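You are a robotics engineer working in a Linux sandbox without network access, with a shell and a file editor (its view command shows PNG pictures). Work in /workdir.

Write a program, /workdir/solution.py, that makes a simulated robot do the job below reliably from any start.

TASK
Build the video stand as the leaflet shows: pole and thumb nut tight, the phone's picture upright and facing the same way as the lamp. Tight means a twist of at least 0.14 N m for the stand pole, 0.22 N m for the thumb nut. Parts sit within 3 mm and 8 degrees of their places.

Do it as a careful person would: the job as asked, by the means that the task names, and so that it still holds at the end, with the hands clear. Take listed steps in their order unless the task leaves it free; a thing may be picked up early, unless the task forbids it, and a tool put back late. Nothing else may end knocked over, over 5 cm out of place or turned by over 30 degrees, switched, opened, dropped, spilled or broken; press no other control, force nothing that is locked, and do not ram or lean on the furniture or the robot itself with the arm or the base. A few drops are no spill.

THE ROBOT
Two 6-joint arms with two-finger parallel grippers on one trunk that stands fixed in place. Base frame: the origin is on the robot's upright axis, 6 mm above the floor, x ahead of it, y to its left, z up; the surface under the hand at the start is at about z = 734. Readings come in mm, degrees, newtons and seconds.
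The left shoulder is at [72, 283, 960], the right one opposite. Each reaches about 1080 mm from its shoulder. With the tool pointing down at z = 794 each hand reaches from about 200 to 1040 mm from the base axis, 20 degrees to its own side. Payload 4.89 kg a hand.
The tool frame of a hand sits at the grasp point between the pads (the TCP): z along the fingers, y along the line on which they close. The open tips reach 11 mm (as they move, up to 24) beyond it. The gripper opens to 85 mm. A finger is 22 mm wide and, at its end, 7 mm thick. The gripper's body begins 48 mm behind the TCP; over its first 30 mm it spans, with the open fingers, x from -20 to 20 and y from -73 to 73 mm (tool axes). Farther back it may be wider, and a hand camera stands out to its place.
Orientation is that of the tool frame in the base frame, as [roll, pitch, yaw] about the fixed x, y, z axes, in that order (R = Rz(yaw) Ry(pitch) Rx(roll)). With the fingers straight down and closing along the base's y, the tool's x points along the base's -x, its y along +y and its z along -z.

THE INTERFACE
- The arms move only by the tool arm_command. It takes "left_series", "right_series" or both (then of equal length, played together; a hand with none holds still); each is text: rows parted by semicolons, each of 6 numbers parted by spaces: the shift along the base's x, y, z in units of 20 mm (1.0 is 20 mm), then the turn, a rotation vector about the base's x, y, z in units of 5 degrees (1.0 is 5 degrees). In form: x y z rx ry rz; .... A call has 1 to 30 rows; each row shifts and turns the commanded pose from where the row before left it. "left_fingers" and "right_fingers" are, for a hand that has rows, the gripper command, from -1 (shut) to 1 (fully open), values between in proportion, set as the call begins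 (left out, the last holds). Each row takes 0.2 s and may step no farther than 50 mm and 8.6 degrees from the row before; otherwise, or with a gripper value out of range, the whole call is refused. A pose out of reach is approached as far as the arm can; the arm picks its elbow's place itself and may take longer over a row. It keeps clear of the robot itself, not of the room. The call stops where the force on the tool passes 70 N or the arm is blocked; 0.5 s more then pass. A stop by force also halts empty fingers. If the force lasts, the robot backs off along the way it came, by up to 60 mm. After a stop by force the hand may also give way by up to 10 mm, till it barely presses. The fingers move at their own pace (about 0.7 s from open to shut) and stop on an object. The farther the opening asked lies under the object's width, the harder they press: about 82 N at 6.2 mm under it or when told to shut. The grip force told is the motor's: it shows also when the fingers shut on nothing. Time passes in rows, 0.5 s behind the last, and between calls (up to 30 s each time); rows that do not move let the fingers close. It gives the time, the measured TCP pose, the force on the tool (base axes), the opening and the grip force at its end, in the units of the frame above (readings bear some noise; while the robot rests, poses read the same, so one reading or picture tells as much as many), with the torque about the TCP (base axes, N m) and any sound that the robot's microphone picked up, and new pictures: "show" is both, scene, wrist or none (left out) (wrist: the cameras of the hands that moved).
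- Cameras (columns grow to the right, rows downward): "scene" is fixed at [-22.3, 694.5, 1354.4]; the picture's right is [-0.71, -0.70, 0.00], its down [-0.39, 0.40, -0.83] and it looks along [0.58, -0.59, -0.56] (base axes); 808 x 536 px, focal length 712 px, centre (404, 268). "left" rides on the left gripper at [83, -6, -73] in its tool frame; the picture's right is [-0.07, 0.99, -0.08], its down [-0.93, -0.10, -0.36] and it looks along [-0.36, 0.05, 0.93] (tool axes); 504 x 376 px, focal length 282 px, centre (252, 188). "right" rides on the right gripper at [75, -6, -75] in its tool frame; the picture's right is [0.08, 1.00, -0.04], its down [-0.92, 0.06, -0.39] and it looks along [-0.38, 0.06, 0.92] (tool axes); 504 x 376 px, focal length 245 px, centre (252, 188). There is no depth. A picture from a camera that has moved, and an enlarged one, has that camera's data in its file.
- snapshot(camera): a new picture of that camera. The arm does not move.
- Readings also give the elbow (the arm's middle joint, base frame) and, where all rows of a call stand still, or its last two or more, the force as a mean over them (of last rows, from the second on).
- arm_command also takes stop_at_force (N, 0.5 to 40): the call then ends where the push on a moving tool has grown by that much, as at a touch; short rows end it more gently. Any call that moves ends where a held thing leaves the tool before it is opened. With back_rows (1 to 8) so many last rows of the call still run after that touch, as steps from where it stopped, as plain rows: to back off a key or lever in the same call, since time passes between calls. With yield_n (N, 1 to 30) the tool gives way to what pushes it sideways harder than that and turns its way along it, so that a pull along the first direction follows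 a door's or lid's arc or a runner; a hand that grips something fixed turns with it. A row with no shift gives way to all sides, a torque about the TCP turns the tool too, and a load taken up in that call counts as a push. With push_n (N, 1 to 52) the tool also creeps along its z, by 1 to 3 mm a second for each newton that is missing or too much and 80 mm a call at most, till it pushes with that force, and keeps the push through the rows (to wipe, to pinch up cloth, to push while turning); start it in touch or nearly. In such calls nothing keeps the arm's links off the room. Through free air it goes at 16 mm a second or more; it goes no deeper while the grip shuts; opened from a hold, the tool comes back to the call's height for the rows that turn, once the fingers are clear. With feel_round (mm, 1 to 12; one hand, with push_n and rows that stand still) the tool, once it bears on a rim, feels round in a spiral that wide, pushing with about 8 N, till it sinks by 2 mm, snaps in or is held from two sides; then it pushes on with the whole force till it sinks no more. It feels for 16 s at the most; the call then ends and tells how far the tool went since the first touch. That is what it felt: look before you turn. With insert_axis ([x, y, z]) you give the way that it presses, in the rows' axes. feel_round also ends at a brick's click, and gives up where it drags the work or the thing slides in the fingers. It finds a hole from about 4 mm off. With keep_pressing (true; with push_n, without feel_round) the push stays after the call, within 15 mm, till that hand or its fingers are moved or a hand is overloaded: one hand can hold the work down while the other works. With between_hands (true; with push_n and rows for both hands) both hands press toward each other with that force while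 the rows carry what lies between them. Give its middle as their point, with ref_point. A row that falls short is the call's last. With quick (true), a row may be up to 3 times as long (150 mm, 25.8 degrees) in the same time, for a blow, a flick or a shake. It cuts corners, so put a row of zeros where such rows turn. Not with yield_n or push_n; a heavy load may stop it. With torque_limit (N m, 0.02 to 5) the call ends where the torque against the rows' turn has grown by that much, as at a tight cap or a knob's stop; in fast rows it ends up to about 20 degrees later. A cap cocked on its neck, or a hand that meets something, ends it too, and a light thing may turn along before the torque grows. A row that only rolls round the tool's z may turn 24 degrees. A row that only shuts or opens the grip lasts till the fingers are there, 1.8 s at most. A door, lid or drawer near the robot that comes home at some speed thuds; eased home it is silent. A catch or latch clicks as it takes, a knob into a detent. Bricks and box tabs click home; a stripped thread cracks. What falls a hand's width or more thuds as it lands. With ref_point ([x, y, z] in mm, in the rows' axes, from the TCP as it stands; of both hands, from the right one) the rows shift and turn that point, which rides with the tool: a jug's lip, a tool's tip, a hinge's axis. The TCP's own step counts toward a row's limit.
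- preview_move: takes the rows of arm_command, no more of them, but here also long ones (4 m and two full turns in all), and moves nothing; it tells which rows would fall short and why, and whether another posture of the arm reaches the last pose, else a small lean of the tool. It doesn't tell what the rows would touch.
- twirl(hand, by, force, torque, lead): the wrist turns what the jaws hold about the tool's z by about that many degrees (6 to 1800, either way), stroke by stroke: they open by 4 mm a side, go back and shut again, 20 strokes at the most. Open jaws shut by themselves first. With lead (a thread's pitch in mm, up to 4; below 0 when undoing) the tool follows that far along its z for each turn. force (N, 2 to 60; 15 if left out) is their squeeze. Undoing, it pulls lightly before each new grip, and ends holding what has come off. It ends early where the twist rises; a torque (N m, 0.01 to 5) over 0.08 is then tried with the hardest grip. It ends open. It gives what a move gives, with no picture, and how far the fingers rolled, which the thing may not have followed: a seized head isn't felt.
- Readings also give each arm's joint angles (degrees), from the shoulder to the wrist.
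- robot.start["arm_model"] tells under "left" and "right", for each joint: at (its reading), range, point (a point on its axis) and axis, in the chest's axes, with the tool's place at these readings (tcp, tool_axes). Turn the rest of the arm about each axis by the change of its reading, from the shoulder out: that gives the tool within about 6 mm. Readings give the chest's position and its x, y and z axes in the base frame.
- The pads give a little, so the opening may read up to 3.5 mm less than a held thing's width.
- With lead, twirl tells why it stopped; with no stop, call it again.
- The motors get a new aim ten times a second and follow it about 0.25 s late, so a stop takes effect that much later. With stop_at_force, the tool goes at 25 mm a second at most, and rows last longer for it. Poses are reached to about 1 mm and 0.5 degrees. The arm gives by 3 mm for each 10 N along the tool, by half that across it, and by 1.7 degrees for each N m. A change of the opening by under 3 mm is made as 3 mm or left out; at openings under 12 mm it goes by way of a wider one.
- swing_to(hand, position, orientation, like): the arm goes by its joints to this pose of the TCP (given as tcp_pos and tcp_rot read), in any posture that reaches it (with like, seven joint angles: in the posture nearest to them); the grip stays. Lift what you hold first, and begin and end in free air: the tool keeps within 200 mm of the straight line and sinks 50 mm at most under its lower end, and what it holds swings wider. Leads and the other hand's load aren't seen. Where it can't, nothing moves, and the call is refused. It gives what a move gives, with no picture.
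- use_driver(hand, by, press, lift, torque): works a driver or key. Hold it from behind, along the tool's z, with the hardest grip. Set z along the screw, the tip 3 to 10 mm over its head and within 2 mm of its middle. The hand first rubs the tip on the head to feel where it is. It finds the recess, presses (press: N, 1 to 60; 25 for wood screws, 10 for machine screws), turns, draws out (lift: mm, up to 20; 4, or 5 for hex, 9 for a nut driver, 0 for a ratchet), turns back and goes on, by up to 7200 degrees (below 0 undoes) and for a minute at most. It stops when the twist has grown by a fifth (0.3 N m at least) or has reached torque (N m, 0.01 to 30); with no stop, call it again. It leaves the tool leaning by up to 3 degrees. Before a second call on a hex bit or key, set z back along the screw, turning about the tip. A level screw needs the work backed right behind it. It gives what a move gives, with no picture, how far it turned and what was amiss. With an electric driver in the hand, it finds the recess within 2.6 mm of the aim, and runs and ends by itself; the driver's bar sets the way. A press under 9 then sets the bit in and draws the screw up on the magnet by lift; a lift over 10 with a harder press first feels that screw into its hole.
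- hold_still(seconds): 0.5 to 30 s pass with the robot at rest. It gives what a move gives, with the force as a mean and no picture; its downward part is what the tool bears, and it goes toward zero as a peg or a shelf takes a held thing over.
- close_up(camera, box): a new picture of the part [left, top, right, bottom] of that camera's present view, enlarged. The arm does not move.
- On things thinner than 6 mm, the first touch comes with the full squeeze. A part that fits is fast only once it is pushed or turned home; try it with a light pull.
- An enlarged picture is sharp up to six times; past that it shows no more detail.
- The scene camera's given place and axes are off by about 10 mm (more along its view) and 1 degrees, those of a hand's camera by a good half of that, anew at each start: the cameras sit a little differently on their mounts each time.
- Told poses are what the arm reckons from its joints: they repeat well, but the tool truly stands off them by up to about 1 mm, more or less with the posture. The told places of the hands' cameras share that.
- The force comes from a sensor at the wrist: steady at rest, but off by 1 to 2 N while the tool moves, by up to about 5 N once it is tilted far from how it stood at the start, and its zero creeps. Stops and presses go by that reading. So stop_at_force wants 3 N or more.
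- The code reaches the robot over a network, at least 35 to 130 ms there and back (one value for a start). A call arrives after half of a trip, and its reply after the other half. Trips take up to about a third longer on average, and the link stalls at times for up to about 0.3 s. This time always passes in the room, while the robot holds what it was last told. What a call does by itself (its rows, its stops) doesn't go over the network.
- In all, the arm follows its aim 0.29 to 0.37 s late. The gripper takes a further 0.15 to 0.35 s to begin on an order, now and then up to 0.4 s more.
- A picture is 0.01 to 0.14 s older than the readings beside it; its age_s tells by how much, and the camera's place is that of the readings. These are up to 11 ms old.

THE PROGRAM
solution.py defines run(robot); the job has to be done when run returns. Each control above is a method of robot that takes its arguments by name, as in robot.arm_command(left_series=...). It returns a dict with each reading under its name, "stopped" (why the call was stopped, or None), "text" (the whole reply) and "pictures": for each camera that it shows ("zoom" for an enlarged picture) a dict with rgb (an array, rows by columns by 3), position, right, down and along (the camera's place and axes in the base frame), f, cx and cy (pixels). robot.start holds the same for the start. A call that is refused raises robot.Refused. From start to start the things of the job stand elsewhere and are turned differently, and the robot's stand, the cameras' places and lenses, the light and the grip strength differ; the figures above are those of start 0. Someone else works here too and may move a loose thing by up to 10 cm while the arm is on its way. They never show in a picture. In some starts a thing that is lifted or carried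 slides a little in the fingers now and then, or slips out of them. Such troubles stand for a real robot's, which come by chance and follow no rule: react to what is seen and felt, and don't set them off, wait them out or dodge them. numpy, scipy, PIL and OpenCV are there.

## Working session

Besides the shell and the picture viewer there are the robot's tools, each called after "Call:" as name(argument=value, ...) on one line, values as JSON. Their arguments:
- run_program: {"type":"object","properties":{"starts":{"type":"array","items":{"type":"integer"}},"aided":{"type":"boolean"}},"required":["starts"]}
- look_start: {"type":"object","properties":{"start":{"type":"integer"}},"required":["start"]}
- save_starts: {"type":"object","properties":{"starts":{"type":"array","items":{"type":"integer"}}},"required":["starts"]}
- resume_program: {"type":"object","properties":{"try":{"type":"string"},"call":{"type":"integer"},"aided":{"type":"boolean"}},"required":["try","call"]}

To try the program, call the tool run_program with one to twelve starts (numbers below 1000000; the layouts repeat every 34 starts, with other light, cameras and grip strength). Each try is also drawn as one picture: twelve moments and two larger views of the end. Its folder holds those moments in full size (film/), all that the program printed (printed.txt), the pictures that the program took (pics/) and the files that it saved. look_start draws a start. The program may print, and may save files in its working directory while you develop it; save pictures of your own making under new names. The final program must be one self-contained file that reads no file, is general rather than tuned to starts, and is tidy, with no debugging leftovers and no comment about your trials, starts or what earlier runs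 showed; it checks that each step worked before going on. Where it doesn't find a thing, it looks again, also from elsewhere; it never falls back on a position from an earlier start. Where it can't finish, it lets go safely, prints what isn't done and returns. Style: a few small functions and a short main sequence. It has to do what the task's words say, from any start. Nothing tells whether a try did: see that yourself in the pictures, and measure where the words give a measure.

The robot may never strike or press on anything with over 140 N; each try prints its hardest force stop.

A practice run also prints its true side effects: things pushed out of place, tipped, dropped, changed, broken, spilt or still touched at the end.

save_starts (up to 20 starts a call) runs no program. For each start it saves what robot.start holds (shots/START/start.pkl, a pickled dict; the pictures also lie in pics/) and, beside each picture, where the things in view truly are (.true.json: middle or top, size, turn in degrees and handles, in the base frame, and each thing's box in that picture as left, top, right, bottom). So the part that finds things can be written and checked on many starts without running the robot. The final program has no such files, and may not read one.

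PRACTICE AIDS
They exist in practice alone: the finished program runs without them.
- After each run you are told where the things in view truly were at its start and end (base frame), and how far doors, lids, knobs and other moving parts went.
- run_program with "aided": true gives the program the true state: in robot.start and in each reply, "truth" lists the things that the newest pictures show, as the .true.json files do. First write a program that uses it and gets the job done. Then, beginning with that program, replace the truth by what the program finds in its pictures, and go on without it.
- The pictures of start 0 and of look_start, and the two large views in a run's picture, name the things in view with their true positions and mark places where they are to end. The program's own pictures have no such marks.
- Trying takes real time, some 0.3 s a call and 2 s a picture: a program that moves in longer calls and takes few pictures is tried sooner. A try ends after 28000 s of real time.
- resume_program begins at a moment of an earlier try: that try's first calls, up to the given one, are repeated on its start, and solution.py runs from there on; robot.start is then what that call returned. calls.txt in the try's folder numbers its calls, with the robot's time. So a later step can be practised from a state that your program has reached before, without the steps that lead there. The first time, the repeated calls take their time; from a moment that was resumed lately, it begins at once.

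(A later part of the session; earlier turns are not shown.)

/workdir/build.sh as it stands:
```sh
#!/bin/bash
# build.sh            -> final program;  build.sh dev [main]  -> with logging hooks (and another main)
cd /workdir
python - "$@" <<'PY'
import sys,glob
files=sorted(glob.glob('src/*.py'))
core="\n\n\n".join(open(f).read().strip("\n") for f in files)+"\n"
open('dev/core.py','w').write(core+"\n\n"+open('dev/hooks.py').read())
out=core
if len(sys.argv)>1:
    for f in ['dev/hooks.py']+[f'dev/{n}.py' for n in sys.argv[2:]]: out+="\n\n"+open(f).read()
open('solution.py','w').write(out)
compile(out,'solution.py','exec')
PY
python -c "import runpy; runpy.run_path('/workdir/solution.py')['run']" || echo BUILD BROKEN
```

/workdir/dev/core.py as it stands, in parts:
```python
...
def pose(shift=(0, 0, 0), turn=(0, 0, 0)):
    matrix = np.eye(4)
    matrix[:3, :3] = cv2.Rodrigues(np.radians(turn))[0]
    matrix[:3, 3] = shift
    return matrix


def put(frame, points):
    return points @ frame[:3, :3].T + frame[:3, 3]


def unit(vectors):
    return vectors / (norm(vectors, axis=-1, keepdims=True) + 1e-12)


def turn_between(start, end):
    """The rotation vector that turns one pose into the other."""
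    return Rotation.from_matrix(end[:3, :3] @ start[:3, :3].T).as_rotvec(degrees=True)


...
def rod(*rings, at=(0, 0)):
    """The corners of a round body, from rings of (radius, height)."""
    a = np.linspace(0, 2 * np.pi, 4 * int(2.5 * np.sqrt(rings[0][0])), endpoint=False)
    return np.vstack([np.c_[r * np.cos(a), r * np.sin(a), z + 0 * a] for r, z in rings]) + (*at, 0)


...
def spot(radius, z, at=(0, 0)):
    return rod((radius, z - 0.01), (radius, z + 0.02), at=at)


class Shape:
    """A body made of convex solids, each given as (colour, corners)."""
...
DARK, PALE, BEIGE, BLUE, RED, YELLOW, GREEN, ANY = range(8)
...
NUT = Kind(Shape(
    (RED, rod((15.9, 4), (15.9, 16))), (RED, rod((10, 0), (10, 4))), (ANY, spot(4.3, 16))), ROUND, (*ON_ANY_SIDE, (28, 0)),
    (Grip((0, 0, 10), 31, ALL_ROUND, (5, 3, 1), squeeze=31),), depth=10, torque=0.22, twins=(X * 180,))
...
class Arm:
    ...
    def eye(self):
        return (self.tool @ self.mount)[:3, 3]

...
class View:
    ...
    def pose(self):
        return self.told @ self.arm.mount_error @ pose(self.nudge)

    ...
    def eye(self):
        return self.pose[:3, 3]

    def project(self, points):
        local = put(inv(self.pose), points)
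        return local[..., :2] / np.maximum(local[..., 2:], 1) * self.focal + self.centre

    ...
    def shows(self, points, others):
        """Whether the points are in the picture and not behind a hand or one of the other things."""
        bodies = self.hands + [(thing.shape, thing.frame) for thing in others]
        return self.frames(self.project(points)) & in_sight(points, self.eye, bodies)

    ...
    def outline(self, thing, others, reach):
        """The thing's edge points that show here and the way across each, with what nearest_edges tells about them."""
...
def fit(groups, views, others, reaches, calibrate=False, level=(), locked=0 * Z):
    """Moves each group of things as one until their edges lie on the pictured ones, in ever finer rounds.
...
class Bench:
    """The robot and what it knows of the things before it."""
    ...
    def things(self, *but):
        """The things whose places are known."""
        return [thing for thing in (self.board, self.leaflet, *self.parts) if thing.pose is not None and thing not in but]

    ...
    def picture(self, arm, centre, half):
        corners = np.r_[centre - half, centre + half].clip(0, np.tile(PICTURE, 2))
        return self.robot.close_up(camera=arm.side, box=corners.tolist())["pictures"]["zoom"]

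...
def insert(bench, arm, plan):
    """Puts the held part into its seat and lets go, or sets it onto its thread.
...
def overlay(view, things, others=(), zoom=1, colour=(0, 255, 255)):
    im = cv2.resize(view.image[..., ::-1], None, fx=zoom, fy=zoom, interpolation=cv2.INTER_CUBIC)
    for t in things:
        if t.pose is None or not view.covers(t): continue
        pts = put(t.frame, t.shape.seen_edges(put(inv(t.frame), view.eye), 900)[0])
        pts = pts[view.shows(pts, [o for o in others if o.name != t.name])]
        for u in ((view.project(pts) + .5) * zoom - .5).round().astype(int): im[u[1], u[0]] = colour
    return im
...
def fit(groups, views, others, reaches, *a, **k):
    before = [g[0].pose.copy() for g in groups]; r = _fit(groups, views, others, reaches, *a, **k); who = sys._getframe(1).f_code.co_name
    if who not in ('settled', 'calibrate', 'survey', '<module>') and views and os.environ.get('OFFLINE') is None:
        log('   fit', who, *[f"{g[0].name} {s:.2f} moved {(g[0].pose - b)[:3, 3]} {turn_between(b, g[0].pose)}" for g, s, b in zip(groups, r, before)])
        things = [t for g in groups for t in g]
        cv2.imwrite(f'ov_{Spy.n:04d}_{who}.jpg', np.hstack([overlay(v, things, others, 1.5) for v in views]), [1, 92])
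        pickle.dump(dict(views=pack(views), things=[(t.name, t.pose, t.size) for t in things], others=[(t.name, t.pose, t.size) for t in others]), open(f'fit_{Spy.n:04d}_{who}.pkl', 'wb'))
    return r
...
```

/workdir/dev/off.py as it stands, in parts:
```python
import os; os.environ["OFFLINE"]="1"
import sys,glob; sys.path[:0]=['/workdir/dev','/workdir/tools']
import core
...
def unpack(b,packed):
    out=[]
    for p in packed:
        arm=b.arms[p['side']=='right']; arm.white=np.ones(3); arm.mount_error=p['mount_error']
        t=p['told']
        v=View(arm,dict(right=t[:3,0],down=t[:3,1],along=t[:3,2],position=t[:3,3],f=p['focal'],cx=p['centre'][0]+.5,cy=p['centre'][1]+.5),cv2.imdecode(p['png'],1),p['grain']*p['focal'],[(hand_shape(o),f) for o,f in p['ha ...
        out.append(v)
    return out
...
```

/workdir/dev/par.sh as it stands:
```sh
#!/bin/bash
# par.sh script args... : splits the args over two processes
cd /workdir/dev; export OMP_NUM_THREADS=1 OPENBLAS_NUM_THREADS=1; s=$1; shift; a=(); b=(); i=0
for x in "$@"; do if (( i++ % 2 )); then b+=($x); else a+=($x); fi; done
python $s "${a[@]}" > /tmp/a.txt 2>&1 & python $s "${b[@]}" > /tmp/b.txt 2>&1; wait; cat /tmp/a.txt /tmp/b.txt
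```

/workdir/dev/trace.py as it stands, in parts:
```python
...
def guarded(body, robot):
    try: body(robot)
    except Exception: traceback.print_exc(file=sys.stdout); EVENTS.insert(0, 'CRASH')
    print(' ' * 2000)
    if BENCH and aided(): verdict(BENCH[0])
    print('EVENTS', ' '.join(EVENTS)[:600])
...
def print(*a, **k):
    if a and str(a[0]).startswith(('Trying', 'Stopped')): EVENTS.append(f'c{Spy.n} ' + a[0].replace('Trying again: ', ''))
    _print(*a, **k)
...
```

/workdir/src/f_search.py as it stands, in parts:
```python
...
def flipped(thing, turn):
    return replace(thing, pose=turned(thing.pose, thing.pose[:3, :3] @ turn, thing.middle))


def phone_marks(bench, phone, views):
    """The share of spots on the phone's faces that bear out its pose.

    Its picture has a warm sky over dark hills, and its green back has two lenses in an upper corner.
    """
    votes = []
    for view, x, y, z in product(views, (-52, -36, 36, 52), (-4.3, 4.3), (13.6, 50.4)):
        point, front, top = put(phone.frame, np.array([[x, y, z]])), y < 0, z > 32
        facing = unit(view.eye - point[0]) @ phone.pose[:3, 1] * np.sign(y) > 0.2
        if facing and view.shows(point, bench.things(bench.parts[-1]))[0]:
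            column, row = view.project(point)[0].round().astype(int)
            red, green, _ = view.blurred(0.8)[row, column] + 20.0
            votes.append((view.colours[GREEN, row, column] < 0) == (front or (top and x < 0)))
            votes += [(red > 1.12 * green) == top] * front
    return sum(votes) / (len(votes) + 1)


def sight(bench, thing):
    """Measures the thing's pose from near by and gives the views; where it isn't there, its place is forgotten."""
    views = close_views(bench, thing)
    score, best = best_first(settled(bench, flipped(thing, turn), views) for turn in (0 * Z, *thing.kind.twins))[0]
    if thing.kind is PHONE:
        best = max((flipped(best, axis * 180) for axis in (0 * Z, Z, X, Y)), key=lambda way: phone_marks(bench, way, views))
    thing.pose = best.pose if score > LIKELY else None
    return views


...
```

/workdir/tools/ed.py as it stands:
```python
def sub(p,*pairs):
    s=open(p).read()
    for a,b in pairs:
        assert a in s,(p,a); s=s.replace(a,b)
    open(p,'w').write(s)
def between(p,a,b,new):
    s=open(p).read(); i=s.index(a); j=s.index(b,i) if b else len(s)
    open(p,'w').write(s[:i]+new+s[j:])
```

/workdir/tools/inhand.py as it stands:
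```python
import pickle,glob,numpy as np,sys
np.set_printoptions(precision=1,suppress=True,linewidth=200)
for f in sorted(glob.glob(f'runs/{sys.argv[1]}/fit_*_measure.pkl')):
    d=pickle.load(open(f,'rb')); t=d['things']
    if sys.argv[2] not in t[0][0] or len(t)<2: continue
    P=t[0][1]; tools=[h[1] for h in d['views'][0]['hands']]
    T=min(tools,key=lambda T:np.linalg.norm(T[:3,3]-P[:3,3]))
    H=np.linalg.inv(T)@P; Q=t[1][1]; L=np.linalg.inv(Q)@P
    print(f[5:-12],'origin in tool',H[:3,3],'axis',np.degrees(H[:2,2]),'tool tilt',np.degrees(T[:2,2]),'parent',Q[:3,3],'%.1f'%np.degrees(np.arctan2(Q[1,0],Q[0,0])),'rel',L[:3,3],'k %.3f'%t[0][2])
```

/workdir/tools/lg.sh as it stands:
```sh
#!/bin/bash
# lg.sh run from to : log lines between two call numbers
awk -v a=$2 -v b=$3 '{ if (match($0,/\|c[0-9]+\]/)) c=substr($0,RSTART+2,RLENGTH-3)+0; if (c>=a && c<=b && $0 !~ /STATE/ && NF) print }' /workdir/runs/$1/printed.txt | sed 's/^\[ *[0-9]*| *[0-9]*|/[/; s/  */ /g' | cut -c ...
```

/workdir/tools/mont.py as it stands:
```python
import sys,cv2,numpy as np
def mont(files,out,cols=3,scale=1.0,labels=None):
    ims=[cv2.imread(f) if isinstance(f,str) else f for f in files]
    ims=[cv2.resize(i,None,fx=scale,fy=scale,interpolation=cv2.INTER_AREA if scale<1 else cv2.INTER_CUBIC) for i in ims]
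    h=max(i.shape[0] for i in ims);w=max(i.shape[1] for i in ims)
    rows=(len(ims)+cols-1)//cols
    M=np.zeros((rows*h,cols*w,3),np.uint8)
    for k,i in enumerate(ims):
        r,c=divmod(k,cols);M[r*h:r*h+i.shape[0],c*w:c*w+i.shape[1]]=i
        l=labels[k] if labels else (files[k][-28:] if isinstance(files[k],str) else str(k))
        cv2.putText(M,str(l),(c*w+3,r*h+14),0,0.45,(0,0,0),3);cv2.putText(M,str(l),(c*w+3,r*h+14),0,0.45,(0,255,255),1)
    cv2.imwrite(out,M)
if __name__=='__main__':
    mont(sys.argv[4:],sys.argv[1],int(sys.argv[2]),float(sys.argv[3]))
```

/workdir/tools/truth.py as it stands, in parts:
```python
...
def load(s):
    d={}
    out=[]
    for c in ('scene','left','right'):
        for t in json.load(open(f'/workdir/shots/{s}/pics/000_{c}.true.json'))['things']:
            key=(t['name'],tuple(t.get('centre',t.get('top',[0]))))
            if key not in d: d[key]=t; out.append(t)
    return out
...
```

```bash
cd /workdir && sed -i "s/    print(' ' \* 2000)/    print(' ' * 1700)/" dev/trace.py; tools/lg.sh 028_start1 200 550 170 | grep "lowered\|Trying\|grasp th\|held\|=====\|set_down\|start\|twirl\|tighten\|<" | grep -v "fit " | cut -c1-150; python tools/inhand.py 028_start1 nut | sed 's/028_start1.fit_//; s/  */ /g'
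```

```text
[c202] lowered 0.3 d [-0.3 0.1 0.2] F [-0.4, 0.3, 1.4] M [-0.04, -0.04, -0.01] open 30.8 54.0
[c206] ===== thumb nut
[c214] grasp thumb nut left cost 2.0 w 29.8 lean 0/0 err [-1.3 -0.7 -0.1 0. 0. ]
[c222] held d [ 0.3 -0.1 0. ] F [0.3, 0.0, 0.9] M [0.05, 0.05, 0.0] open 30.8 55.3
[c234] lowered 8.6 d [ 0.1 -0.3 8.6] F [-0.5, 0.5, 0.7] M [-0.1, -0.04, -0.01] open 28.5 54.8
[c246] lowered 8.6 d [-0.8 0.5 8.6] F [-0.4, 0.0, 0.7] M [0.04, 0.04, -0.02] open 28.5 54.7
[c258] lowered 8.5 d [-0.6 0.4 8.5] F [-0.6, 0.1, 1.1] M [-0.02, 0.02, -0.03] open 28.5 54.5
[c270] lowered 8.4 d [0.5 0.2 8.4] F [1.0, -0.6, -0.4] M [0.03, -0.1, -0.02] open 28.5 54.7
[c279] lowered 8.4 d [-0.7 0.1 8.4] F [-3.5, -0.4, -0.9] M [0.17, -0.1, -0.01] open 28.5 55.0
[c290] lowered 8.7 d [-0.1 1.5 8.7] F [-0.6, 1.8, -1.9] M [-0.07, 0.03, -0.01] open 28.5 54.8
Trying again: the thumb nut did not go in.
[c291] set_down thumb nut [449.3 141.8 745.8] tilt 0
[c300] lowered 1.7 d [ 0.1 -0.2 1.7] F [-0.3, 0.6, 0.8] M [-0.08, -0.01, 0.0] open 28.5 54.8
[c316] grasp thumb nut left cost 1.8 w 29.8 lean 0/0 err [-0.6 -0.3 -0.2 0. 0. ]
[c323] held d [-0.1 -0.2 -0.4] F [-0.6, -0.3, 1.0] M [0.05, -0.1, -0.01] open 30.0 54.7
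[c325] < arm_command [] stopped in row 5 (left hand): the held thing left the tool; the commanded pose is now the measured one
Trying again: the thumb nut slipped out of the fingers.
[c384] grasp thumb nut left cost 1.8 w 29.8 lean 0/0 err [-0.8 0. 0.1 0. 0. ]
[c394] held d [-0.2 0.7 -0.3] F [0.2, -0.5, 0.8] M [0.08, 0.05, 0.0] open 28.5 55.1
[c406] lowered 8.4 d [-0.1 0.2 8.4] F [-1.9, 0.1, 0.0] M [0.03, 0.01, 0.0] open 28.5 54.8
[c415] lowered 8.7 d [-0.5 0.3 8.7] F [-0.4, 0.5, 0.7] M [-0.01, 0.0, -0.01] open 28.5 54.0
[c425] lowered 8.4 d [-0.7 0.4 8.4] F [-0.3, 0.2, 1.2] M [0.05, 0.03, 0.0] open 28.5 55.0
[c437] lowered 8.2 d [ 0.3 -0.3 8.2] F [0.9, 0.3, 1.0] M [-0.02, 0.1, 0.0] open 28.5 54.6
[c446] lowered 8.3 d [-1.2 -0.8 8.3] F [-0.8, -0.4, 0.9] M [0.03, -0.05, -0.02] open 28.5 54.8
[c456] lowered 8.8 d [0.2 0.9 8.8] F [0.1, 4.4, 1.1] M [0.0, -0.02, 0.0] open 28.5 54.5
Trying again: the thumb nut did not go in.
[c457] set_down thumb nut [449.3 141.8 745.8] tilt 0
[c468] lowered 1.1 d [-0.5 0.3 1.1] F [0.3, 0.4, 1.0] M [-0.03, 0.06, 0.0] open 28.5 54.6
[c484] grasp thumb nut left cost 1.8 w 29.8 lean 0/0 err [-1.5 0. -0.1 0. 0. ]
[c494] held d [0.4 0.1 0.2] F [0.2, -0.2, 0.7] M [0.03, 0.03, 0.0] open 28.5 54.8
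[c503] lowered 7.9 d [-0.3 0.1 7.9] F [-0.1, 0.1, 1.0] M [0.01, -0.03, 0.0] open 28.5 55.1
[c504] start roll -3 lean 0.4
[c511] started rise 7.7 roll 155 d [ 0.5 -0.7 6.9] F [-0.3, -0.2, 0.3] M [0.04, -0.03, -0.01] open 38.4 0.1
[c513] < twirl ['hand', 'by', 'force', 'torque', 'lead'] fingers rolled: 900.0 | strokes: 6
[c514] < twirl ['hand', 'by', 'force', 'torque', 'lead'] fingers rolled: 900.0 | strokes: 6
[c515] < twirl ['hand', 'by', 'force', 'torque', 'lead'] fingers rolled: 542.0 | strokes: 6 | stopped: the twist at the wrist rose to the torque asked
[c536] tighten True 0.36 push 16 roll 5 d [ 0. -0.4 1.4] F [0.0, 0.1, 4.1] M [0.05, 0.09, 0.19] open 28.5 54.7
0229 origin in tool [-0.2 -0.7 30.4] axis [-0.1 -0. ] tool tilt [-0.2 0.2] parent [528. -49.1 764.3] -2.6 rel [ -1.2 0.5 104. ] k 0.960
0241 origin in tool [ 0.8 -0.5 30.4] axis [ 0.1 -0. ] tool tilt [0.3 0.1] parent [527. -47.8 764.4] -2.5 rel [ -0.1 -0.1 103.3] k 0.960
0253 origin in tool [ 1. -0.4 30.4] axis [-0.4 -0. ] tool tilt [-0.3 0.2] parent [526.3 -45.9 764.7] -2.2 rel [ 1.4 -2.3 103.4] k 0.960
0265 origin in tool [ 1.5 -0.2 30.4] axis [-0.4 -0. ] tool tilt [ 0.1 -0.3] parent [526.8 -45.4 764.6] -2.2 rel [ -0.9 -0.5 104.2] k 0.960
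0277 origin in tool [ 0.8 -0.1 30.9] axis [-0.4 -0. ] tool tilt [ 0.2 -0.1] parent [525.8 -44.3 764.2] -2.3 rel [ 1.4 -0.7 103.7] k 0.960
0286 origin in tool [ 1.2 0.1 31. ] axis [-0.7 -0. ] tool tilt [ 0.2 -0.1] parent [526.4 -42.8 764. ] -2.3 rel [ -0.6 -0.9 105.4] k 0.960
0401 origin in tool [-0.9 -0.2 30. ] axis [-0.5 -0. ] tool tilt [ 0.2 -0.1] parent [525.6 -43.2 764.6] -2.3 rel [ 1.3 -0.4 103.1] k 0.960
0413 origin in tool [-0.6 -0.4 30.1] axis [-0.3 -0. ] tool tilt [ 0.7 -0.7] parent [524.3 -42.2 764.5] -2.2 rel [ 1.6 -1. 103.7] k 0.960
0422 origin in tool [-0.1 -0.2 30.2] axis [-1.2 -0. ] tool tilt [ 0.2 -0.1] parent [524. -40.9 764.7] -2.2 rel [ 0.2 -0.9 103.2] k 0.960
0432 origin in tool [ 0.8 -0.5 30.1] axis [-1.7 -0. ] tool tilt [ 0.8 -0.4] parent [524.1 -41.6 764.9] -1.9 rel [ -1. 0.9 103.9] k 0.960
0444 origin in tool [ 0.1 -0. 30.2] axis [-1.8 -0. ] tool tilt [ 1.8 -1. ] parent [523.1 -40.4 764.7] -1.7 rel [ 1.5 -0.5 104.4] k 0.960
0453 origin in tool [ 0.8 -0.4 30.5] axis [-2.3 -0. ] tool tilt [ 1.3 -1. ] parent [522.5 -38.7 764.3] -2.0 rel [ 1. -1.1 103.9] k 0.960
0501 origin in tool [ 0.2 -0.1 30.8] axis [-0.6 -0. ] tool tilt [-0. 0.1] parent [519.6 -38.9 764.5] -0.8 rel [ 0.6 0.3 102.9] k 0.960
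```

```bash
cd /workdir && cat >> dev/off.py <<'E'
def measured(f):
    d=pickle.load(open(f,'rb')); t=d['things']; run=f.rsplit('/',1)[0]
    st=pickle.load(open(sorted(glob.glob(run+'/state_*.pkl'))[0],'rb')); b=Bench(NS(start=st['start']))
    by={x.name:x for x in (b.board,b.leaflet,*b.parts)}
    for n,p,s in d['others']+t: by[n].pose,by[n].size=p,s
    views=unpack(b,d['views']); part=by[t[0][0]]; group=[by[x[0]] for x in t[1:]]
    i=int(np.argmin([norm(h[1][:3,3]-part.middle) for h in views[0].hands]))
    return b,views,part,group,views[0].hands[i][1],i
E
cat > dev/t_nut.py <<'E'
from off import *
ims=[]
for c in ('0229','0401'):
    b,views,part,group,T,i=measured(f'/workdir/runs/028_start1/fit_{c}_measure.pkl')
    print('tool x',T[:3,0],'y',T[:3,1],'eyes',[v.eye-part.middle for v in views],[ (v.arm.mount_error[:3,3],turn_between(np.eye(4),v.arm.mount_error)) for v in views])
    for v in views:
        z=3; im=overlay(v,[part]+group,b.things(),z); u=v.project(part.middle-Z*18)*z
        ims.append(cv2.getRectSubPix(im,(480,760),(float(u[0]),float(u[1]))))
cv2.imwrite('/workdir/view/a.png',np.hstack(ims))
E
cd dev && python t_nut.py
```

```text
tool x [-1.   0.3  0. ] y [0.3 1.  0. ] eyes [array([-80.3,  27. ,  96.6]), array([-245.6,  -74.7,   79.7])] [(array([-4.8, -5.9,  2.5]), array([ 0.1, -0.1, -0.2])), (array([-5.5,  5.4, -6.5]), array([-0.2, -0.6, -0.7]))]
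tool x [-0.8  0.5 -0. ] y [ 0.5  0.8 -0. ] eyes [array([-72.2,  46.7,  96.3]), array([-246.7,  -75. ,   80.9])] [(array([-4.8, -5.9,  2.5]), array([ 0.1, -0.1, -0.2])), (array([-5.5,  5.4, -6.5]), array([-0.2, -0.6, -0.7]))]
```

View /workdir/view/a.png

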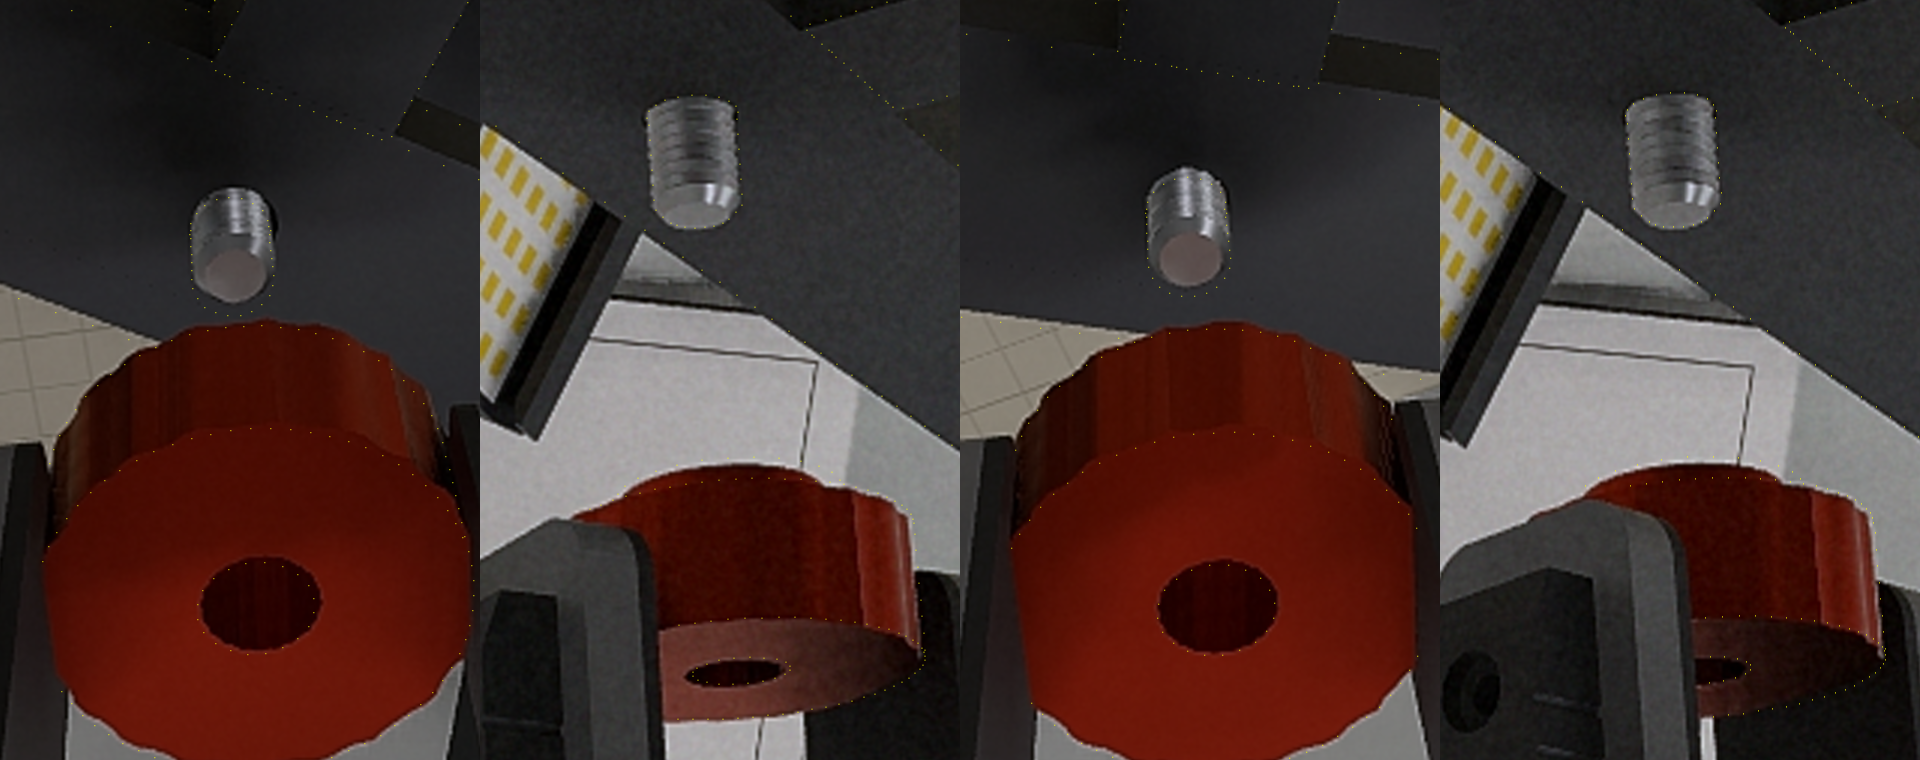

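```bash
cd /workdir && cat > dev/t_nut.py <<'E'
from off import *
seen=set()
files=[]
for f in sorted(glob.glob('/workdir/runs/02[3-8]_start*/fit_*_measure.pkl')):
    t=pickle.load(open(f,'rb'))['things']; run=f.split('/')[3]
    if t[0][0]=='thumb nut' and len(t)>1 and run not in seen: seen.add(run); files.append(f)
for f in files[int(sys.argv[1])::2]:
    out=[]
    for r in (15.9,15.4,15.65,16.15):
        b,views,part,group,T,i=measured(f)
        part.kind=replace(NUT,shape=Shape((RED, rod((r, 4), (r, 16))), (RED, rod((10, 0), (10, 4))), (ANY, spot(4.3, 16))))
        sc=fit([[part],group],views,b.things(),(3,2,1.5,1,1),level=group,locked=np.cross(T[:3,1],Z))
        rel=T[:3,:3].T@(part.pose-group[0].pose)[:3,3]
        if not out: r0=rel
        res=[]
        for v in (views[i],views[1-i]):
            p,a,o,w=v.outline(part,b.things(),1); res.append('%.2f'%(np.abs(o)@w/w.sum()))
        out.append('%.3f %s x%+.1f z%+.1f'%(sc[0],res[1],*(rel-r0)[[0,2]]))
    e=put(inv(T),views[1-i].eye)
    print(f[14:25],'az %3.0f'%np.degrees(np.arctan2(e[1],e[0])),' | '.join(out))
E
dev/par.sh t_nut.py 0 1
```

```text
023_start0/ az 128 0.585 0.15 x+0.0 z+0.0 | 0.541 0.17 x-0.3 z+0.0 | 0.582 0.16 x-0.2 z+0.1 | 0.610 0.16 x+0.3 z-0.1
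023_start4/ az -146 0.605 0.15 x+0.0 z+0.0 | 0.504 0.16 x-0.5 z-0.2 | 0.578 0.14 x-0.1 z-0.0 | 0.595 0.16 x+0.1 z-0.0
023_start9/ az -131 0.511 0.16 x+0.0 z+0.0 | 0.463 0.19 x+0.8 z+0.1 | 0.501 0.22 x-0.2 z+0.1 | 0.500 0.19 x+0.1 z-0.1
026_start0/ az 126 0.651 0.14 x+0.0 z+0.0 | 0.563 0.17 x-0.4 z+0.1 | 0.610 0.17 x-0.3 z+0.2 | 0.670 0.15 x+0.3 z-0.2
026_start21 az -64 0.609 0.21 x+0.0 z+0.0 | 0.566 0.15 x-0.0 z-0.5 | 0.598 0.20 x-0.0 z-0.3 | 0.632 0.21 x+0.1 z+0.1
026_start9/ az -132 0.631 0.17 x+0.0 z+0.0 | 0.576 0.22 x-0.7 z+0.2 | 0.604 0.15 x+0.2 z+0.2 | 0.639 0.17 x+0.1 z-0.1
028_start10 az -46 0.694 0.14 x+0.0 z+0.0 | 0.633 0.20 x-0.3 z-0.2 | 0.673 0.18 x+0.1 z-0.2 | 0.662 0.15 x+0.1 z+0.0
028_start21 az -66 0.628 0.24 x+0.0 z+0.0 | 0.570 0.22 x-0.2 z-0.4 | 0.604 0.26 x+0.1 z-0.4 | 0.610 0.21 x+0.1 z+0.1
023_start2/ az -146 0.611 0.21 x+0.0 z+0.0 | 0.497 0.19 x-0.5 z-0.2 | 0.590 0.20 x-0.1 z-0.0 | 0.622 0.19 x-0.0 z-0.0
023_start8/ az -148 0.650 0.17 x+0.0 z+0.0 | 0.555 0.18 x+0.9 z+0.3 | 0.595 0.17 x+0.5 z+0.2 | 0.665 0.15 x-0.1 z-0.1
024_start2/ az -146 0.629 0.19 x+0.0 z+0.0 | 0.540 0.18 x-0.2 z-0.1 | 0.626 0.20 x+0.0 z+0.0 | 0.628 0.18 x+0.0 z-0.0
026_start1/ az -64 0.638 0.32 x+0.0 z+0.0 | 0.598 0.28 x+0.1 z-0.4 | 0.640 0.30 x+0.0 z-0.2 | 0.616 0.33 x+0.2 z+0.1
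026_start33 az -42 0.632 0.16 x+0.0 z+0.0 | 0.575 0.24 x-0.1 z-0.4 | 0.640 0.20 x+0.0 z-0.1 | 0.634 0.14 x+0.0 z+0.1
028_start1/ az -35 0.668 0.24 x+0.0 z+0.0 | 0.635 0.19 x+0.3 z-0.2 | 0.671 0.20 x+0.3 z-0.1 | 0.666 0.27 x-0.1 z+0.0
028_start16 az -133 0.627 0.17 x+0.0 z+0.0 | 0.535 0.21 x+1.0 z+0.1 | 0.610 0.21 x-0.2 z+0.0 | 0.654 0.15 x+0.1 z-0.1
028_start3/ az 153 0.690 0.18 x+0.0 z+0.0 | 0.583 0.18 x+0.6 z+0.2 | 0.640 0.17 x+0.2 z+0.0 | 0.681 0.17 x-0.1 z-0.0
```

```bash
cd /workdir && for s in 1 3 10 16 21; do echo "-- $s"; grep -A1 -B2 "started rise" runs/028_start$s/printed.txt | sed 's/^\[ *[0-9]*| *[0-9]*|/[/; s/  */ /g' | grep -v "^--\|start roll" | cut -c1-150; grep "twirl" runs/028_start$s/printed.txt | sed 's/.*rolled: \([0-9.]*\).*/\1/' | tr '\n' ' '; grep -B3 "start roll" runs/028_start$s/printed.txt | grep lowered | sed 's/.*lowered/lowered/; s/ M .*//; s/  */ /g' | tr '\n' ' '; echo; done
```

```text
-- 1
[c127] lowered 5.0 d [-0.3 0.1 5. ] F [0.3, -0.2, -2.1] M [-0.04, 0.01, -0.03] open 24.7 54.4
[c135] started rise 4.6 roll 155 d [-0.5 0.1 4.6] F [0.4, 0.1, 0.6] M [0.01, 0.07, -0.01] open 35.3 0.1
[c136] TRUE d foot [527.0, -49.0, 761.0] y-105.0 t0 [747.0, 774.0]; d pole [527.0, -49.0, 808.0] y-38.0 t0 [769.0, 847.0];
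[c503] lowered 7.9 d [-0.3 0.1 7.9] F [-0.1, 0.1, 1.0] M [0.01, -0.03, 0.0] open 28.5 55.1
[c511] started rise 7.7 roll 155 d [ 0.5 -0.7 6.9] F [-0.3, -0.2, 0.3] M [0.04, -0.03, -0.01] open 38.4 0.1
[c512] TRUE d pole [520.0, -39.0, 803.0] y92.0 t0 [764.0, 842.0]; mb nut [520.0, -39.0, 848.0] y-166.0 t0 [840.0, 856.0];
900.0 384.0 900.0 900.0 542.0 lowered 5.0 d [-0.3 0.1 5. ] F [0.3, -0.2, -2.1] lowered 7.9 d [-0.3 0.1 7.9] F [-0.1, 0.1, 1.0] 
-- 3
[c121] lowered 5.1 d [-0.2 -0.2 5.1] F [0.3, 0.0, 0.4] M [0.09, -0.03, 0.0] open 25.7 77.3
[c129] started rise 4.8 roll 155 d [0.5 0.2 4.4] F [0.1, 0.3, 0.1] M [-0.03, -0.02, 0.02] open 36.0 0.0
[c130] TRUE d foot [705.0, -80.0, 768.0] y133.0 t0 [754.0, 782.0]; d pole [705.0, -80.0, 817.0] y47.0 t0 [777.0, 858.0];
[c232] lowered 7.9 d [0.3 0.3 7.9] F [-0.6, -1.1, 0.2] M [0.11, 0.14, -0.01] open 30.0 77.4
[c238] started rise 5.8 roll 149 d [-0.2 0.1 5.8] F [0.9, -0.8, 0.4] M [0.1, 0.17, 0.02] open 40.3 0.0
[c239] TRUE d pole [704.0, -79.0, 813.0] y167.0 t0 [772.0, 853.0]; mb nut [704.0, -79.0, 857.0] y163.0 t0 [849.0, 865.0];
900.0 384.0 900.0 795.0 lowered 5.1 d [-0.2 -0.2 5.1] F [0.3, 0.0, 0.4] lowered 7.9 d [0.3 0.3 7.9] F [-0.6, -1.1, 0.2] 
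-- 10
[c127] lowered 5.1 d [-0.1 0.3 5.1] F [-0.4, 0.3, 0.4] M [-0.03, 0.0, 0.01] open 24.4 46.6
[c135] started rise 4.6 roll 155 d [-0.3 0.3 5.1] F [-0.3, 0.3, -0.5] M [-0.02, -0.03, -0.01] open 34.0 0.1
[c136] TRUE d foot [526.0, -28.0, 765.0] y-98.0 t0 [751.0, 778.0]; d pole [526.0, -28.0, 811.0] y60.0 t0 [773.0, 849.0];
[c233] lowered 6.4 d [-0.4 0.1 6.4] F [-0.8, 0.6, 0.2] M [-0.08, -0.06, 0.0] open 28.1 46.4
[c241] started rise 5.9 roll 155 d [ 0.5 -0.2 5.7] F [-0.5, 0.1, -0.4] M [0.0, -0.07, 0.01] open 37.9 0.0
[c242] TRUE d pole [526.0, -28.0, 807.0] y65.0 t0 [769.0, 845.0]; mb nut [526.0, -28.0, 849.0] y150.0 t0 [841.0, 856.0];
900.0 483.0 900.0 843.0 lowered 5.1 d [-0.1 0.3 5.1] F [-0.4, 0.3, 0.4] lowered 6.4 d [-0.4 0.1 6.4] F [-0.8, 0.6, 0.2] 
-- 16
[c168] lowered 5.6 d [-0.3 0.2 5.6] F [0.3, -0.4, -0.1] M [0.09, 0.08, 0.02] open 25.7 57.7
[c176] started rise 5.0 roll 154 d [-0.2 -0.6 5. ] F [-0.6, 0.2, 0.2] M [-0.02, -0.1, 0.01] open 36.3 0.0
[c177] TRUE d foot [469.0, 28.0, 772.0] y-163.0 t0 [758.0, 786.0]; d pole [469.0, 28.0, 821.0] y-137.0 t0 [781.0, 861.0];
[c270] lowered 7.7 d [-0.1 0.1 7.7] F [-1.8, 1.5, -0.7] M [-0.03, -0.06, 0.01] open 31.6 57.9
[c278] started rise 6.3 roll 146 d [0.1 0.4 6.5] F [0.0, -0.5, -0.4] M [0.05, -0.02, 0.01] open 42.5 0.1
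[c279] TRUE d pole [470.0, 28.0, 816.0] y-136.0 t0 [776.0, 856.0]; mb nut [470.0, 28.0, 860.0] y143.0 t0 [852.0, 868.0];
900.0 484.0 910.0 787.0 lowered 5.6 d [-0.3 0.2 5.6] F [0.3, -0.4, -0.1] lowered 7.7 d [-0.1 0.1 7.7] F [-1.8, 1.5, -0.7] 
-- 21
[c123] lowered 4.2 d [-0.8 0.4 4.1] F [-0.8, 0.1, 1.0] M [-0.04, -0.08, 0.0] open 25.2 68.7
[c131] started rise 3.9 roll 154 d [-0.4 0.7 4. ] F [0.9, -0.1, 0.8] M [0.01, 0.13, 0.0] open 34.7 0.0
[c132] TRUE d foot [512.0, 41.0, 774.0] y-113.0 t0 [760.0, 788.0]; d pole [512.0, 41.0, 821.0] y51.0 t0 [781.0, 861.0];
[c225] lowered 8.4 d [-0.2 0.1 8.4] F [0.7, 0.4, 1.0] M [-0.1, 0.1, 0.01] open 30.8 69.2
[c233] started rise 7.6 roll 155 d [-0. 0.5 7.7] F [0.1, 0.4, 1.0] M [-0.07, 0.01, 0.01] open 39.2 0.0
[c234] TRUE d pole [512.0, 41.0, 818.0] y104.0 t0 [778.0, 858.0]; mb nut [512.0, 41.0, 863.0] y65.0 t0 [855.0, 871.0];
900.0 104.0 900.0 900.0 304.0 lowered 4.2 d [-0.8 0.4 4.1] F [-0.8, 0.1, 1.0] lowered 8.4 d [-0.2 0.1 8.4] F [0.7, 0.4, 1.0] 
```

```bash
cd /workdir && for s in 1 3 10 16 21; do echo "-- $s"; grep -A2 -B2 "  press " runs/028_start$s/printed.txt | grep "TRUE\|press" | sed 's/^\[ *[0-9]*| *[0-9]*|/[/; s/  */ /g; s/\.0//g' | cut -c1-150; done; tools/lg.sh 028_start1 960 1012 170 | grep -v "fit <"
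```

```text
-- 1
[c945] TRUE ophone [447, -107, 897] y-166 t0 [865, 928]; screen [447, -107, 921] yNone tNone 939;
[c949] press True d [ 0.1 -0.5 -0.1] F [0.1, 0.6, 2.4] M [-09, 05, -04] open 0 44.9
[c951] TRUE ophone [447, -108, 896] y-166 t0 [865, 927]; screen [447, -108, 919] yNone tNone 934;
[c953] TRUE ophone [447, -108, 897] y-166 t0 [865, 928]; screen [447, -107, 921] yNone tNone 938;
-- 3
[c583] TRUE ophone [633, -155, 909] y-66 t0 [877, 942]; screen [634, -155, 935] yNone tNone 953;
[c587] press False d [0.3 1. 0.3] F [0.9, -0.8, 2.2] M [08, 0.13, 01] open 0 67.4
[c589] TRUE ophone [633, -155, 909] y-66 t0 [877, 941]; screen [634, -156, 933] yNone tNone 950;
[c591] TRUE ophone [633, -155, 909] y-66 t0 [877, 942]; screen [634, -155, 934] yNone tNone 953;
-- 10
[c714] TRUE ophone [527, -128, 898] y124 t0 [867, 929]; screen [527, -127, 922] yNone tNone 939;
[c718] press False d [-0.5 0.6 0.6] F [-0.7, -0.6, 1.9] M [09, -08, 0] open 0 36.5
[c720] TRUE ophone [527, -128, 898] y124 t0 [867, 928]; screen [527, -128, 920] yNone tNone 936;
[c722] TRUE ophone [527, -128, 898] y124 t0 [867, 929]; screen [527, -127, 922] yNone tNone 939;
-- 16
[c707] TRUE ophone [370, -2, 913] y51 t0 [880, 945]; screen [371, -2, 938] yNone tNone 956;
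[c711] press False d [-0.7 0. 0.3] F [0.7, -0.1, 3.3] M [02, 06, -01] open 0 48.1
[c713] TRUE ophone [370, -2, 912] y51 t0 [880, 944]; screen [370, -2, 936] yNone tNone 952;
[c715] TRUE ophone [370, -2, 913] y51 t0 [880, 945]; screen [371, -2, 938] yNone tNone 956;
-- 21
[c603] TRUE ophone [435, -27, 913] y142 t0 [881, 945]; screen [435, -27, 939] yNone tNone 957;
[c607] press True d [ 0.3 -0.1 0.3] F [0.7, -0.1, 2.9] M [0, 0.1, 0] open 0 58.7
[c609] TRUE ophone [435, -27, 913] y142 t0 [881, 945]; screen [435, -27, 937] yNone tNone 953;
[c611] TRUE ophone [435, -27, 913] y142 t0 [881, 945]; screen [435, -27, 939] yNone tNone 957;
[c960] fit locate_bar cross bar 0.56 moved [0.5 0.6 0.7] [-0. -0. 1.]
[c967] fit sits windscreen 0.28 moved [-1.4 -0.4 0.1] [-2.7 4.7 -0.5] microphone 0.52 moved [-0.6 -0.1 -0. ] [-0. -0. -0.3]
The windscreen is in its place.
[c967] ===== demo phone
[c973] sight demo phone 2 views [ 0.4 -0.1 -1.4 -0.4 180. ]
Trying again: no grip on the demo phone is within reach.
[c979] fit locate_bar cross bar 0.56 moved [0.3 0.6 0.1] [ 0. -0. 0.3]
[c985] sight demo phone 2 views [ 0.2 -0.2 -1.5 -0.4 180. ]
Trying again: no grip on the demo phone is within reach.
[c991] fit locate_bar cross bar 0.56 moved [-0.2 -0. 0. ] [-0. -0. 0.]
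[c997] sight demo phone 2 views [ 0.4 -0.1 -1.4 -0.4 0. ]
[c997] grasp demo phone right cost 0.7 w 8.1 lean 0/0 err [ 0.4 -0.1 -1.4 -0.4 0. ]
[c1001] fit grasp demo phone 0.61 moved [-0.5 -2.3 -2. ] [ 0. 0. -0.1]
[c1007] held d [-0.2 0.3 0.4] F [0.3, 0.6, 0.0] M [-0.11, 0.08, -0.05] open 8.0 44.4
```

```bash
cd /workdir && ls runs/028_start1/pics | grep -E "^(09[6-9]|96|97|98|99)" | grep png | tr '\n' ' '; python - <<'E'
import cv2,glob,numpy as np
fs=[f for f in sorted(glob.glob('runs/028_start1/pics/*zoom*.png')) if 963<=int(f.split('/')[-1].split('_')[0])<=998]
ims=[cv2.resize(cv2.imread(f),(448,334),interpolation=cv2.INTER_AREA) for f in fs][:8]
while len(ims)<8: ims.append(ims[0]*0)
cv2.imwrite('view/a.png',np.vstack([np.hstack(ims[:4]),np.hstack(ims[4:])])); print(fs)
E
```

```text
965_zoom.png 966_zoom.png 970_zoom.png 973_zoom.png 979_zoom.png 992_zoom.png 993_zoom.png 998_scene.png ['runs/028_start1/pics/965_zoom.png', 'runs/028_start1/pics/966_zoom.png', 'runs/028_start1/pics/970_zoom.png', 'runs/028_start1/pics/973_zoom.png', 'runs/028_start1/pics/979_zoom.png', 'runs/028_start1/pics/992_zoom.png', 'runs/028_start1/pics/993_zoom.png']
```

View /workdir/view/a.png

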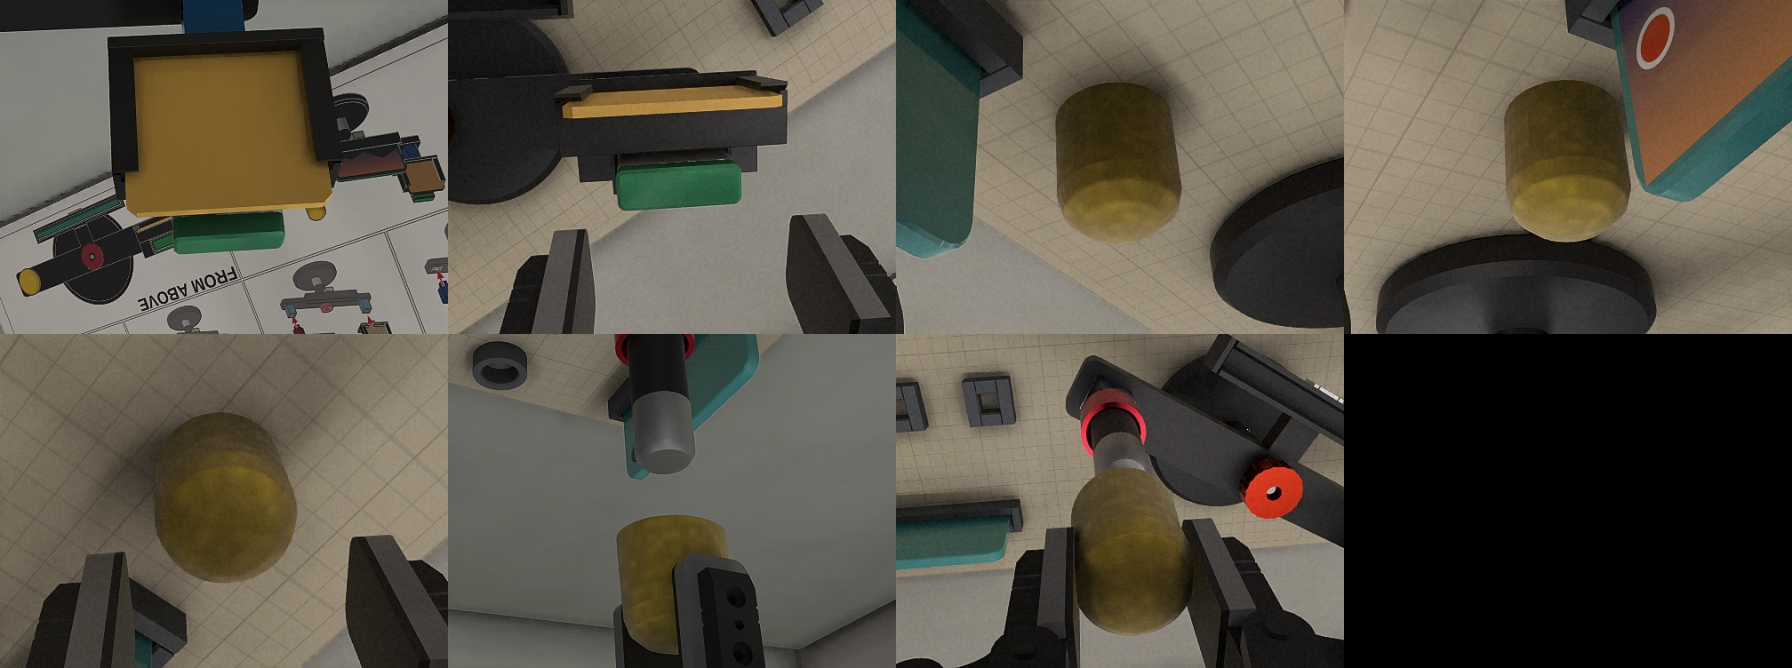

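```bash
cd /workdir && cat > tools/zooms.py <<'E'
"""zooms.py RUN from to : the close-ups taken between two call numbers -> view/a.png"""
import cv2,glob,sys,numpy as np
run,a,b=sys.argv[1],int(sys.argv[2]),int(sys.argv[3])
calls=[int(l.split()[0]) for l in open(f'/workdir/runs/{run}/calls.txt') if 'close_up' in l]
fs=sorted(glob.glob(f'/workdir/runs/{run}/pics/*zoom.png'),key=lambda f:int(f.split('/')[-1].split('_')[0]))
sel=[(c,f) for c,f in zip(calls,fs) if a<=c<=b and (len(sys.argv)<5 or str(c) in sys.argv[4:])][:8]; print(len(calls),len(fs),[(c,f.split('/')[-1]) for c,f in sel])
ims=[cv2.putText(cv2.resize(cv2.imread(f),(400,298),interpolation=cv2.INTER_AREA),str(c),(4,18),0,.6,(0,0,255),2) for c,f in sel]
if len(ims)>4: ims+=[ims[0]*0]*(8-len(ims))
cv2.imwrite('/workdir/view/a.png',np.vstack([np.hstack(ims[i:i+4]) for i in range(0,len(ims),4)]))
E
python tools/zooms.py 028_start1 968 997 970 973 994 997
```

```text
267 267 [(970, '1023_zoom.png'), (973, '1026_zoom.png'), (994, '1047_zoom.png'), (997, '1050_zoom.png')]
```

View /workdir/view/a.png

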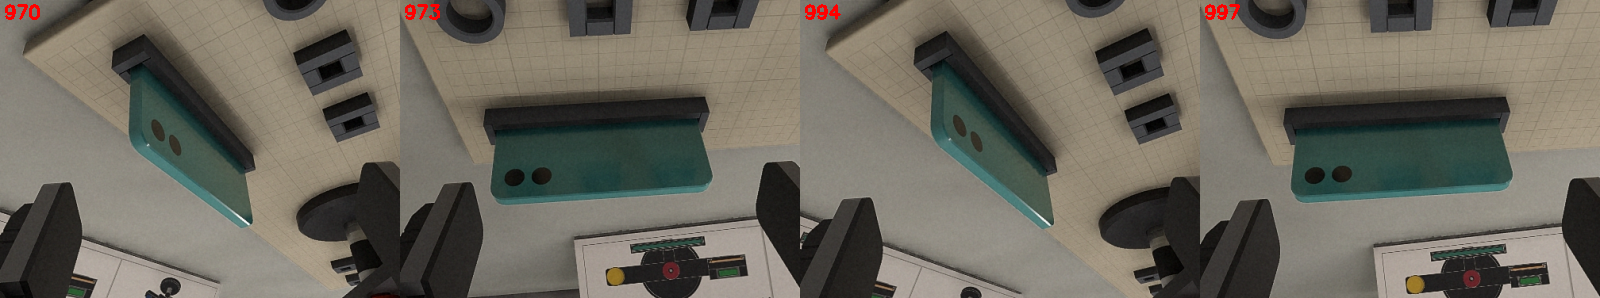

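```bash
cd /workdir && cat > /tmp/e.py <<'E'
import sys; sys.path.insert(0,'/workdir/tools')
from ed import *
between('src/f_search.py','def phone_marks(','def sight(','''def phone_marks(bench, phone, views):
    """How well the phone's faces bear out its pose.

    Its picture has a warm sky over dark hills, and its green back has two lenses in an upper corner.
    """
    def warmth(xs, side, z):
        points, seen = put(phone.frame, np.array([(x, 4.3 * side, z) for x in xs])), []
        for view in views:
            if unit(view.eye - phone.middle) @ phone.pose[:3, 1] * side > 0.2:
                columns, rows = view.project(points[view.shows(points, bench.things(bench.parts[-1]))]).round().astype(int).T
                seen += [(red - green) / (red + green) for red, green, _ in view.blurred(0.8)[rows, columns] + 10.0]
        return np.mean(seen) if seen else np.nan
    sky, hills = (warmth((-52, -36, 36, 52), -1, z) for z in (50, 14))
    lenses, back = warmth((-52, -36), 1, 50), warmth((0, 36, 52), 1, 50)
    return np.nansum([sky, sky - hills, -back, lenses - back])


''')
E
python /tmp/e.py; ./build.sh dev trace; cat > dev/t_ph.py <<'E'
from off import *
fs=[f for f in sorted(glob.glob('/workdir/runs/02[0-8]_start*/fit_*.pkl')) if f.endswith(('grasp.pkl','sits.pkl','measure.pkl')) and int(f.split('fit_')[1][:4])>550]
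for f in fs[int(sys.argv[1])::2]:
    if pickle.load(open(f,'rb'))['things'][0][0]!='demo phone': continue
    b,views,part,group,T,i=measured(f)
    for v in views:
        s=[phone_marks(b,flipped(part,a*180),[v]) for a in (0*Z,Z,X,Y)]; fc=unit(v.eye-part.middle)@part.pose[:3,1]
        if abs(fc)>.2: print('%s%.2f'%('FB'[int(fc>0)],s[0]-max(s[1:]))+(f' [{f[14:]} {np.array(s)*100}]' if s[0]-max(s[1:])<.08 else ''),end=' ')
E
dev/par.sh t_ph.py 0 1
```

```text
B0.22 F0.41 F0.37 F0.35 F0.34 F-0.91 [023_start4/fit_0823_measure.pkl [-35.6  -0.  -58.3  55. ]] F0.39 F0.39 F0.42 F0.44 F0.39 F0.36 F0.35 F0.15 F0.35 F0.34 F0.34 F0.33 F0.38 F0.35 F0.36 F0.28 F0.42 B0.07 [020_start16/fit_0796_measure.pkl [ 54.6   1.1 -44.2  47.4]] F0.38 B0.37 F0.44 F0.38 F-0.76 [023_start4/fit_0830_measure.pkl [-25.1   1.7 -54.2  50.7]] F0.37 F0.25 B0.08 [023_start8/fit_0774_sits.pkl [ 31.6  10.7 -43.4  23.8]] F0.29 B0.18 F0.38 F0.33 F0.40 F0.37 F0.39 F0.39 F0.29 F0.38 F0.42 F0.38 F0.31 F0.28 F0.25 F0.37 B0.41 
```

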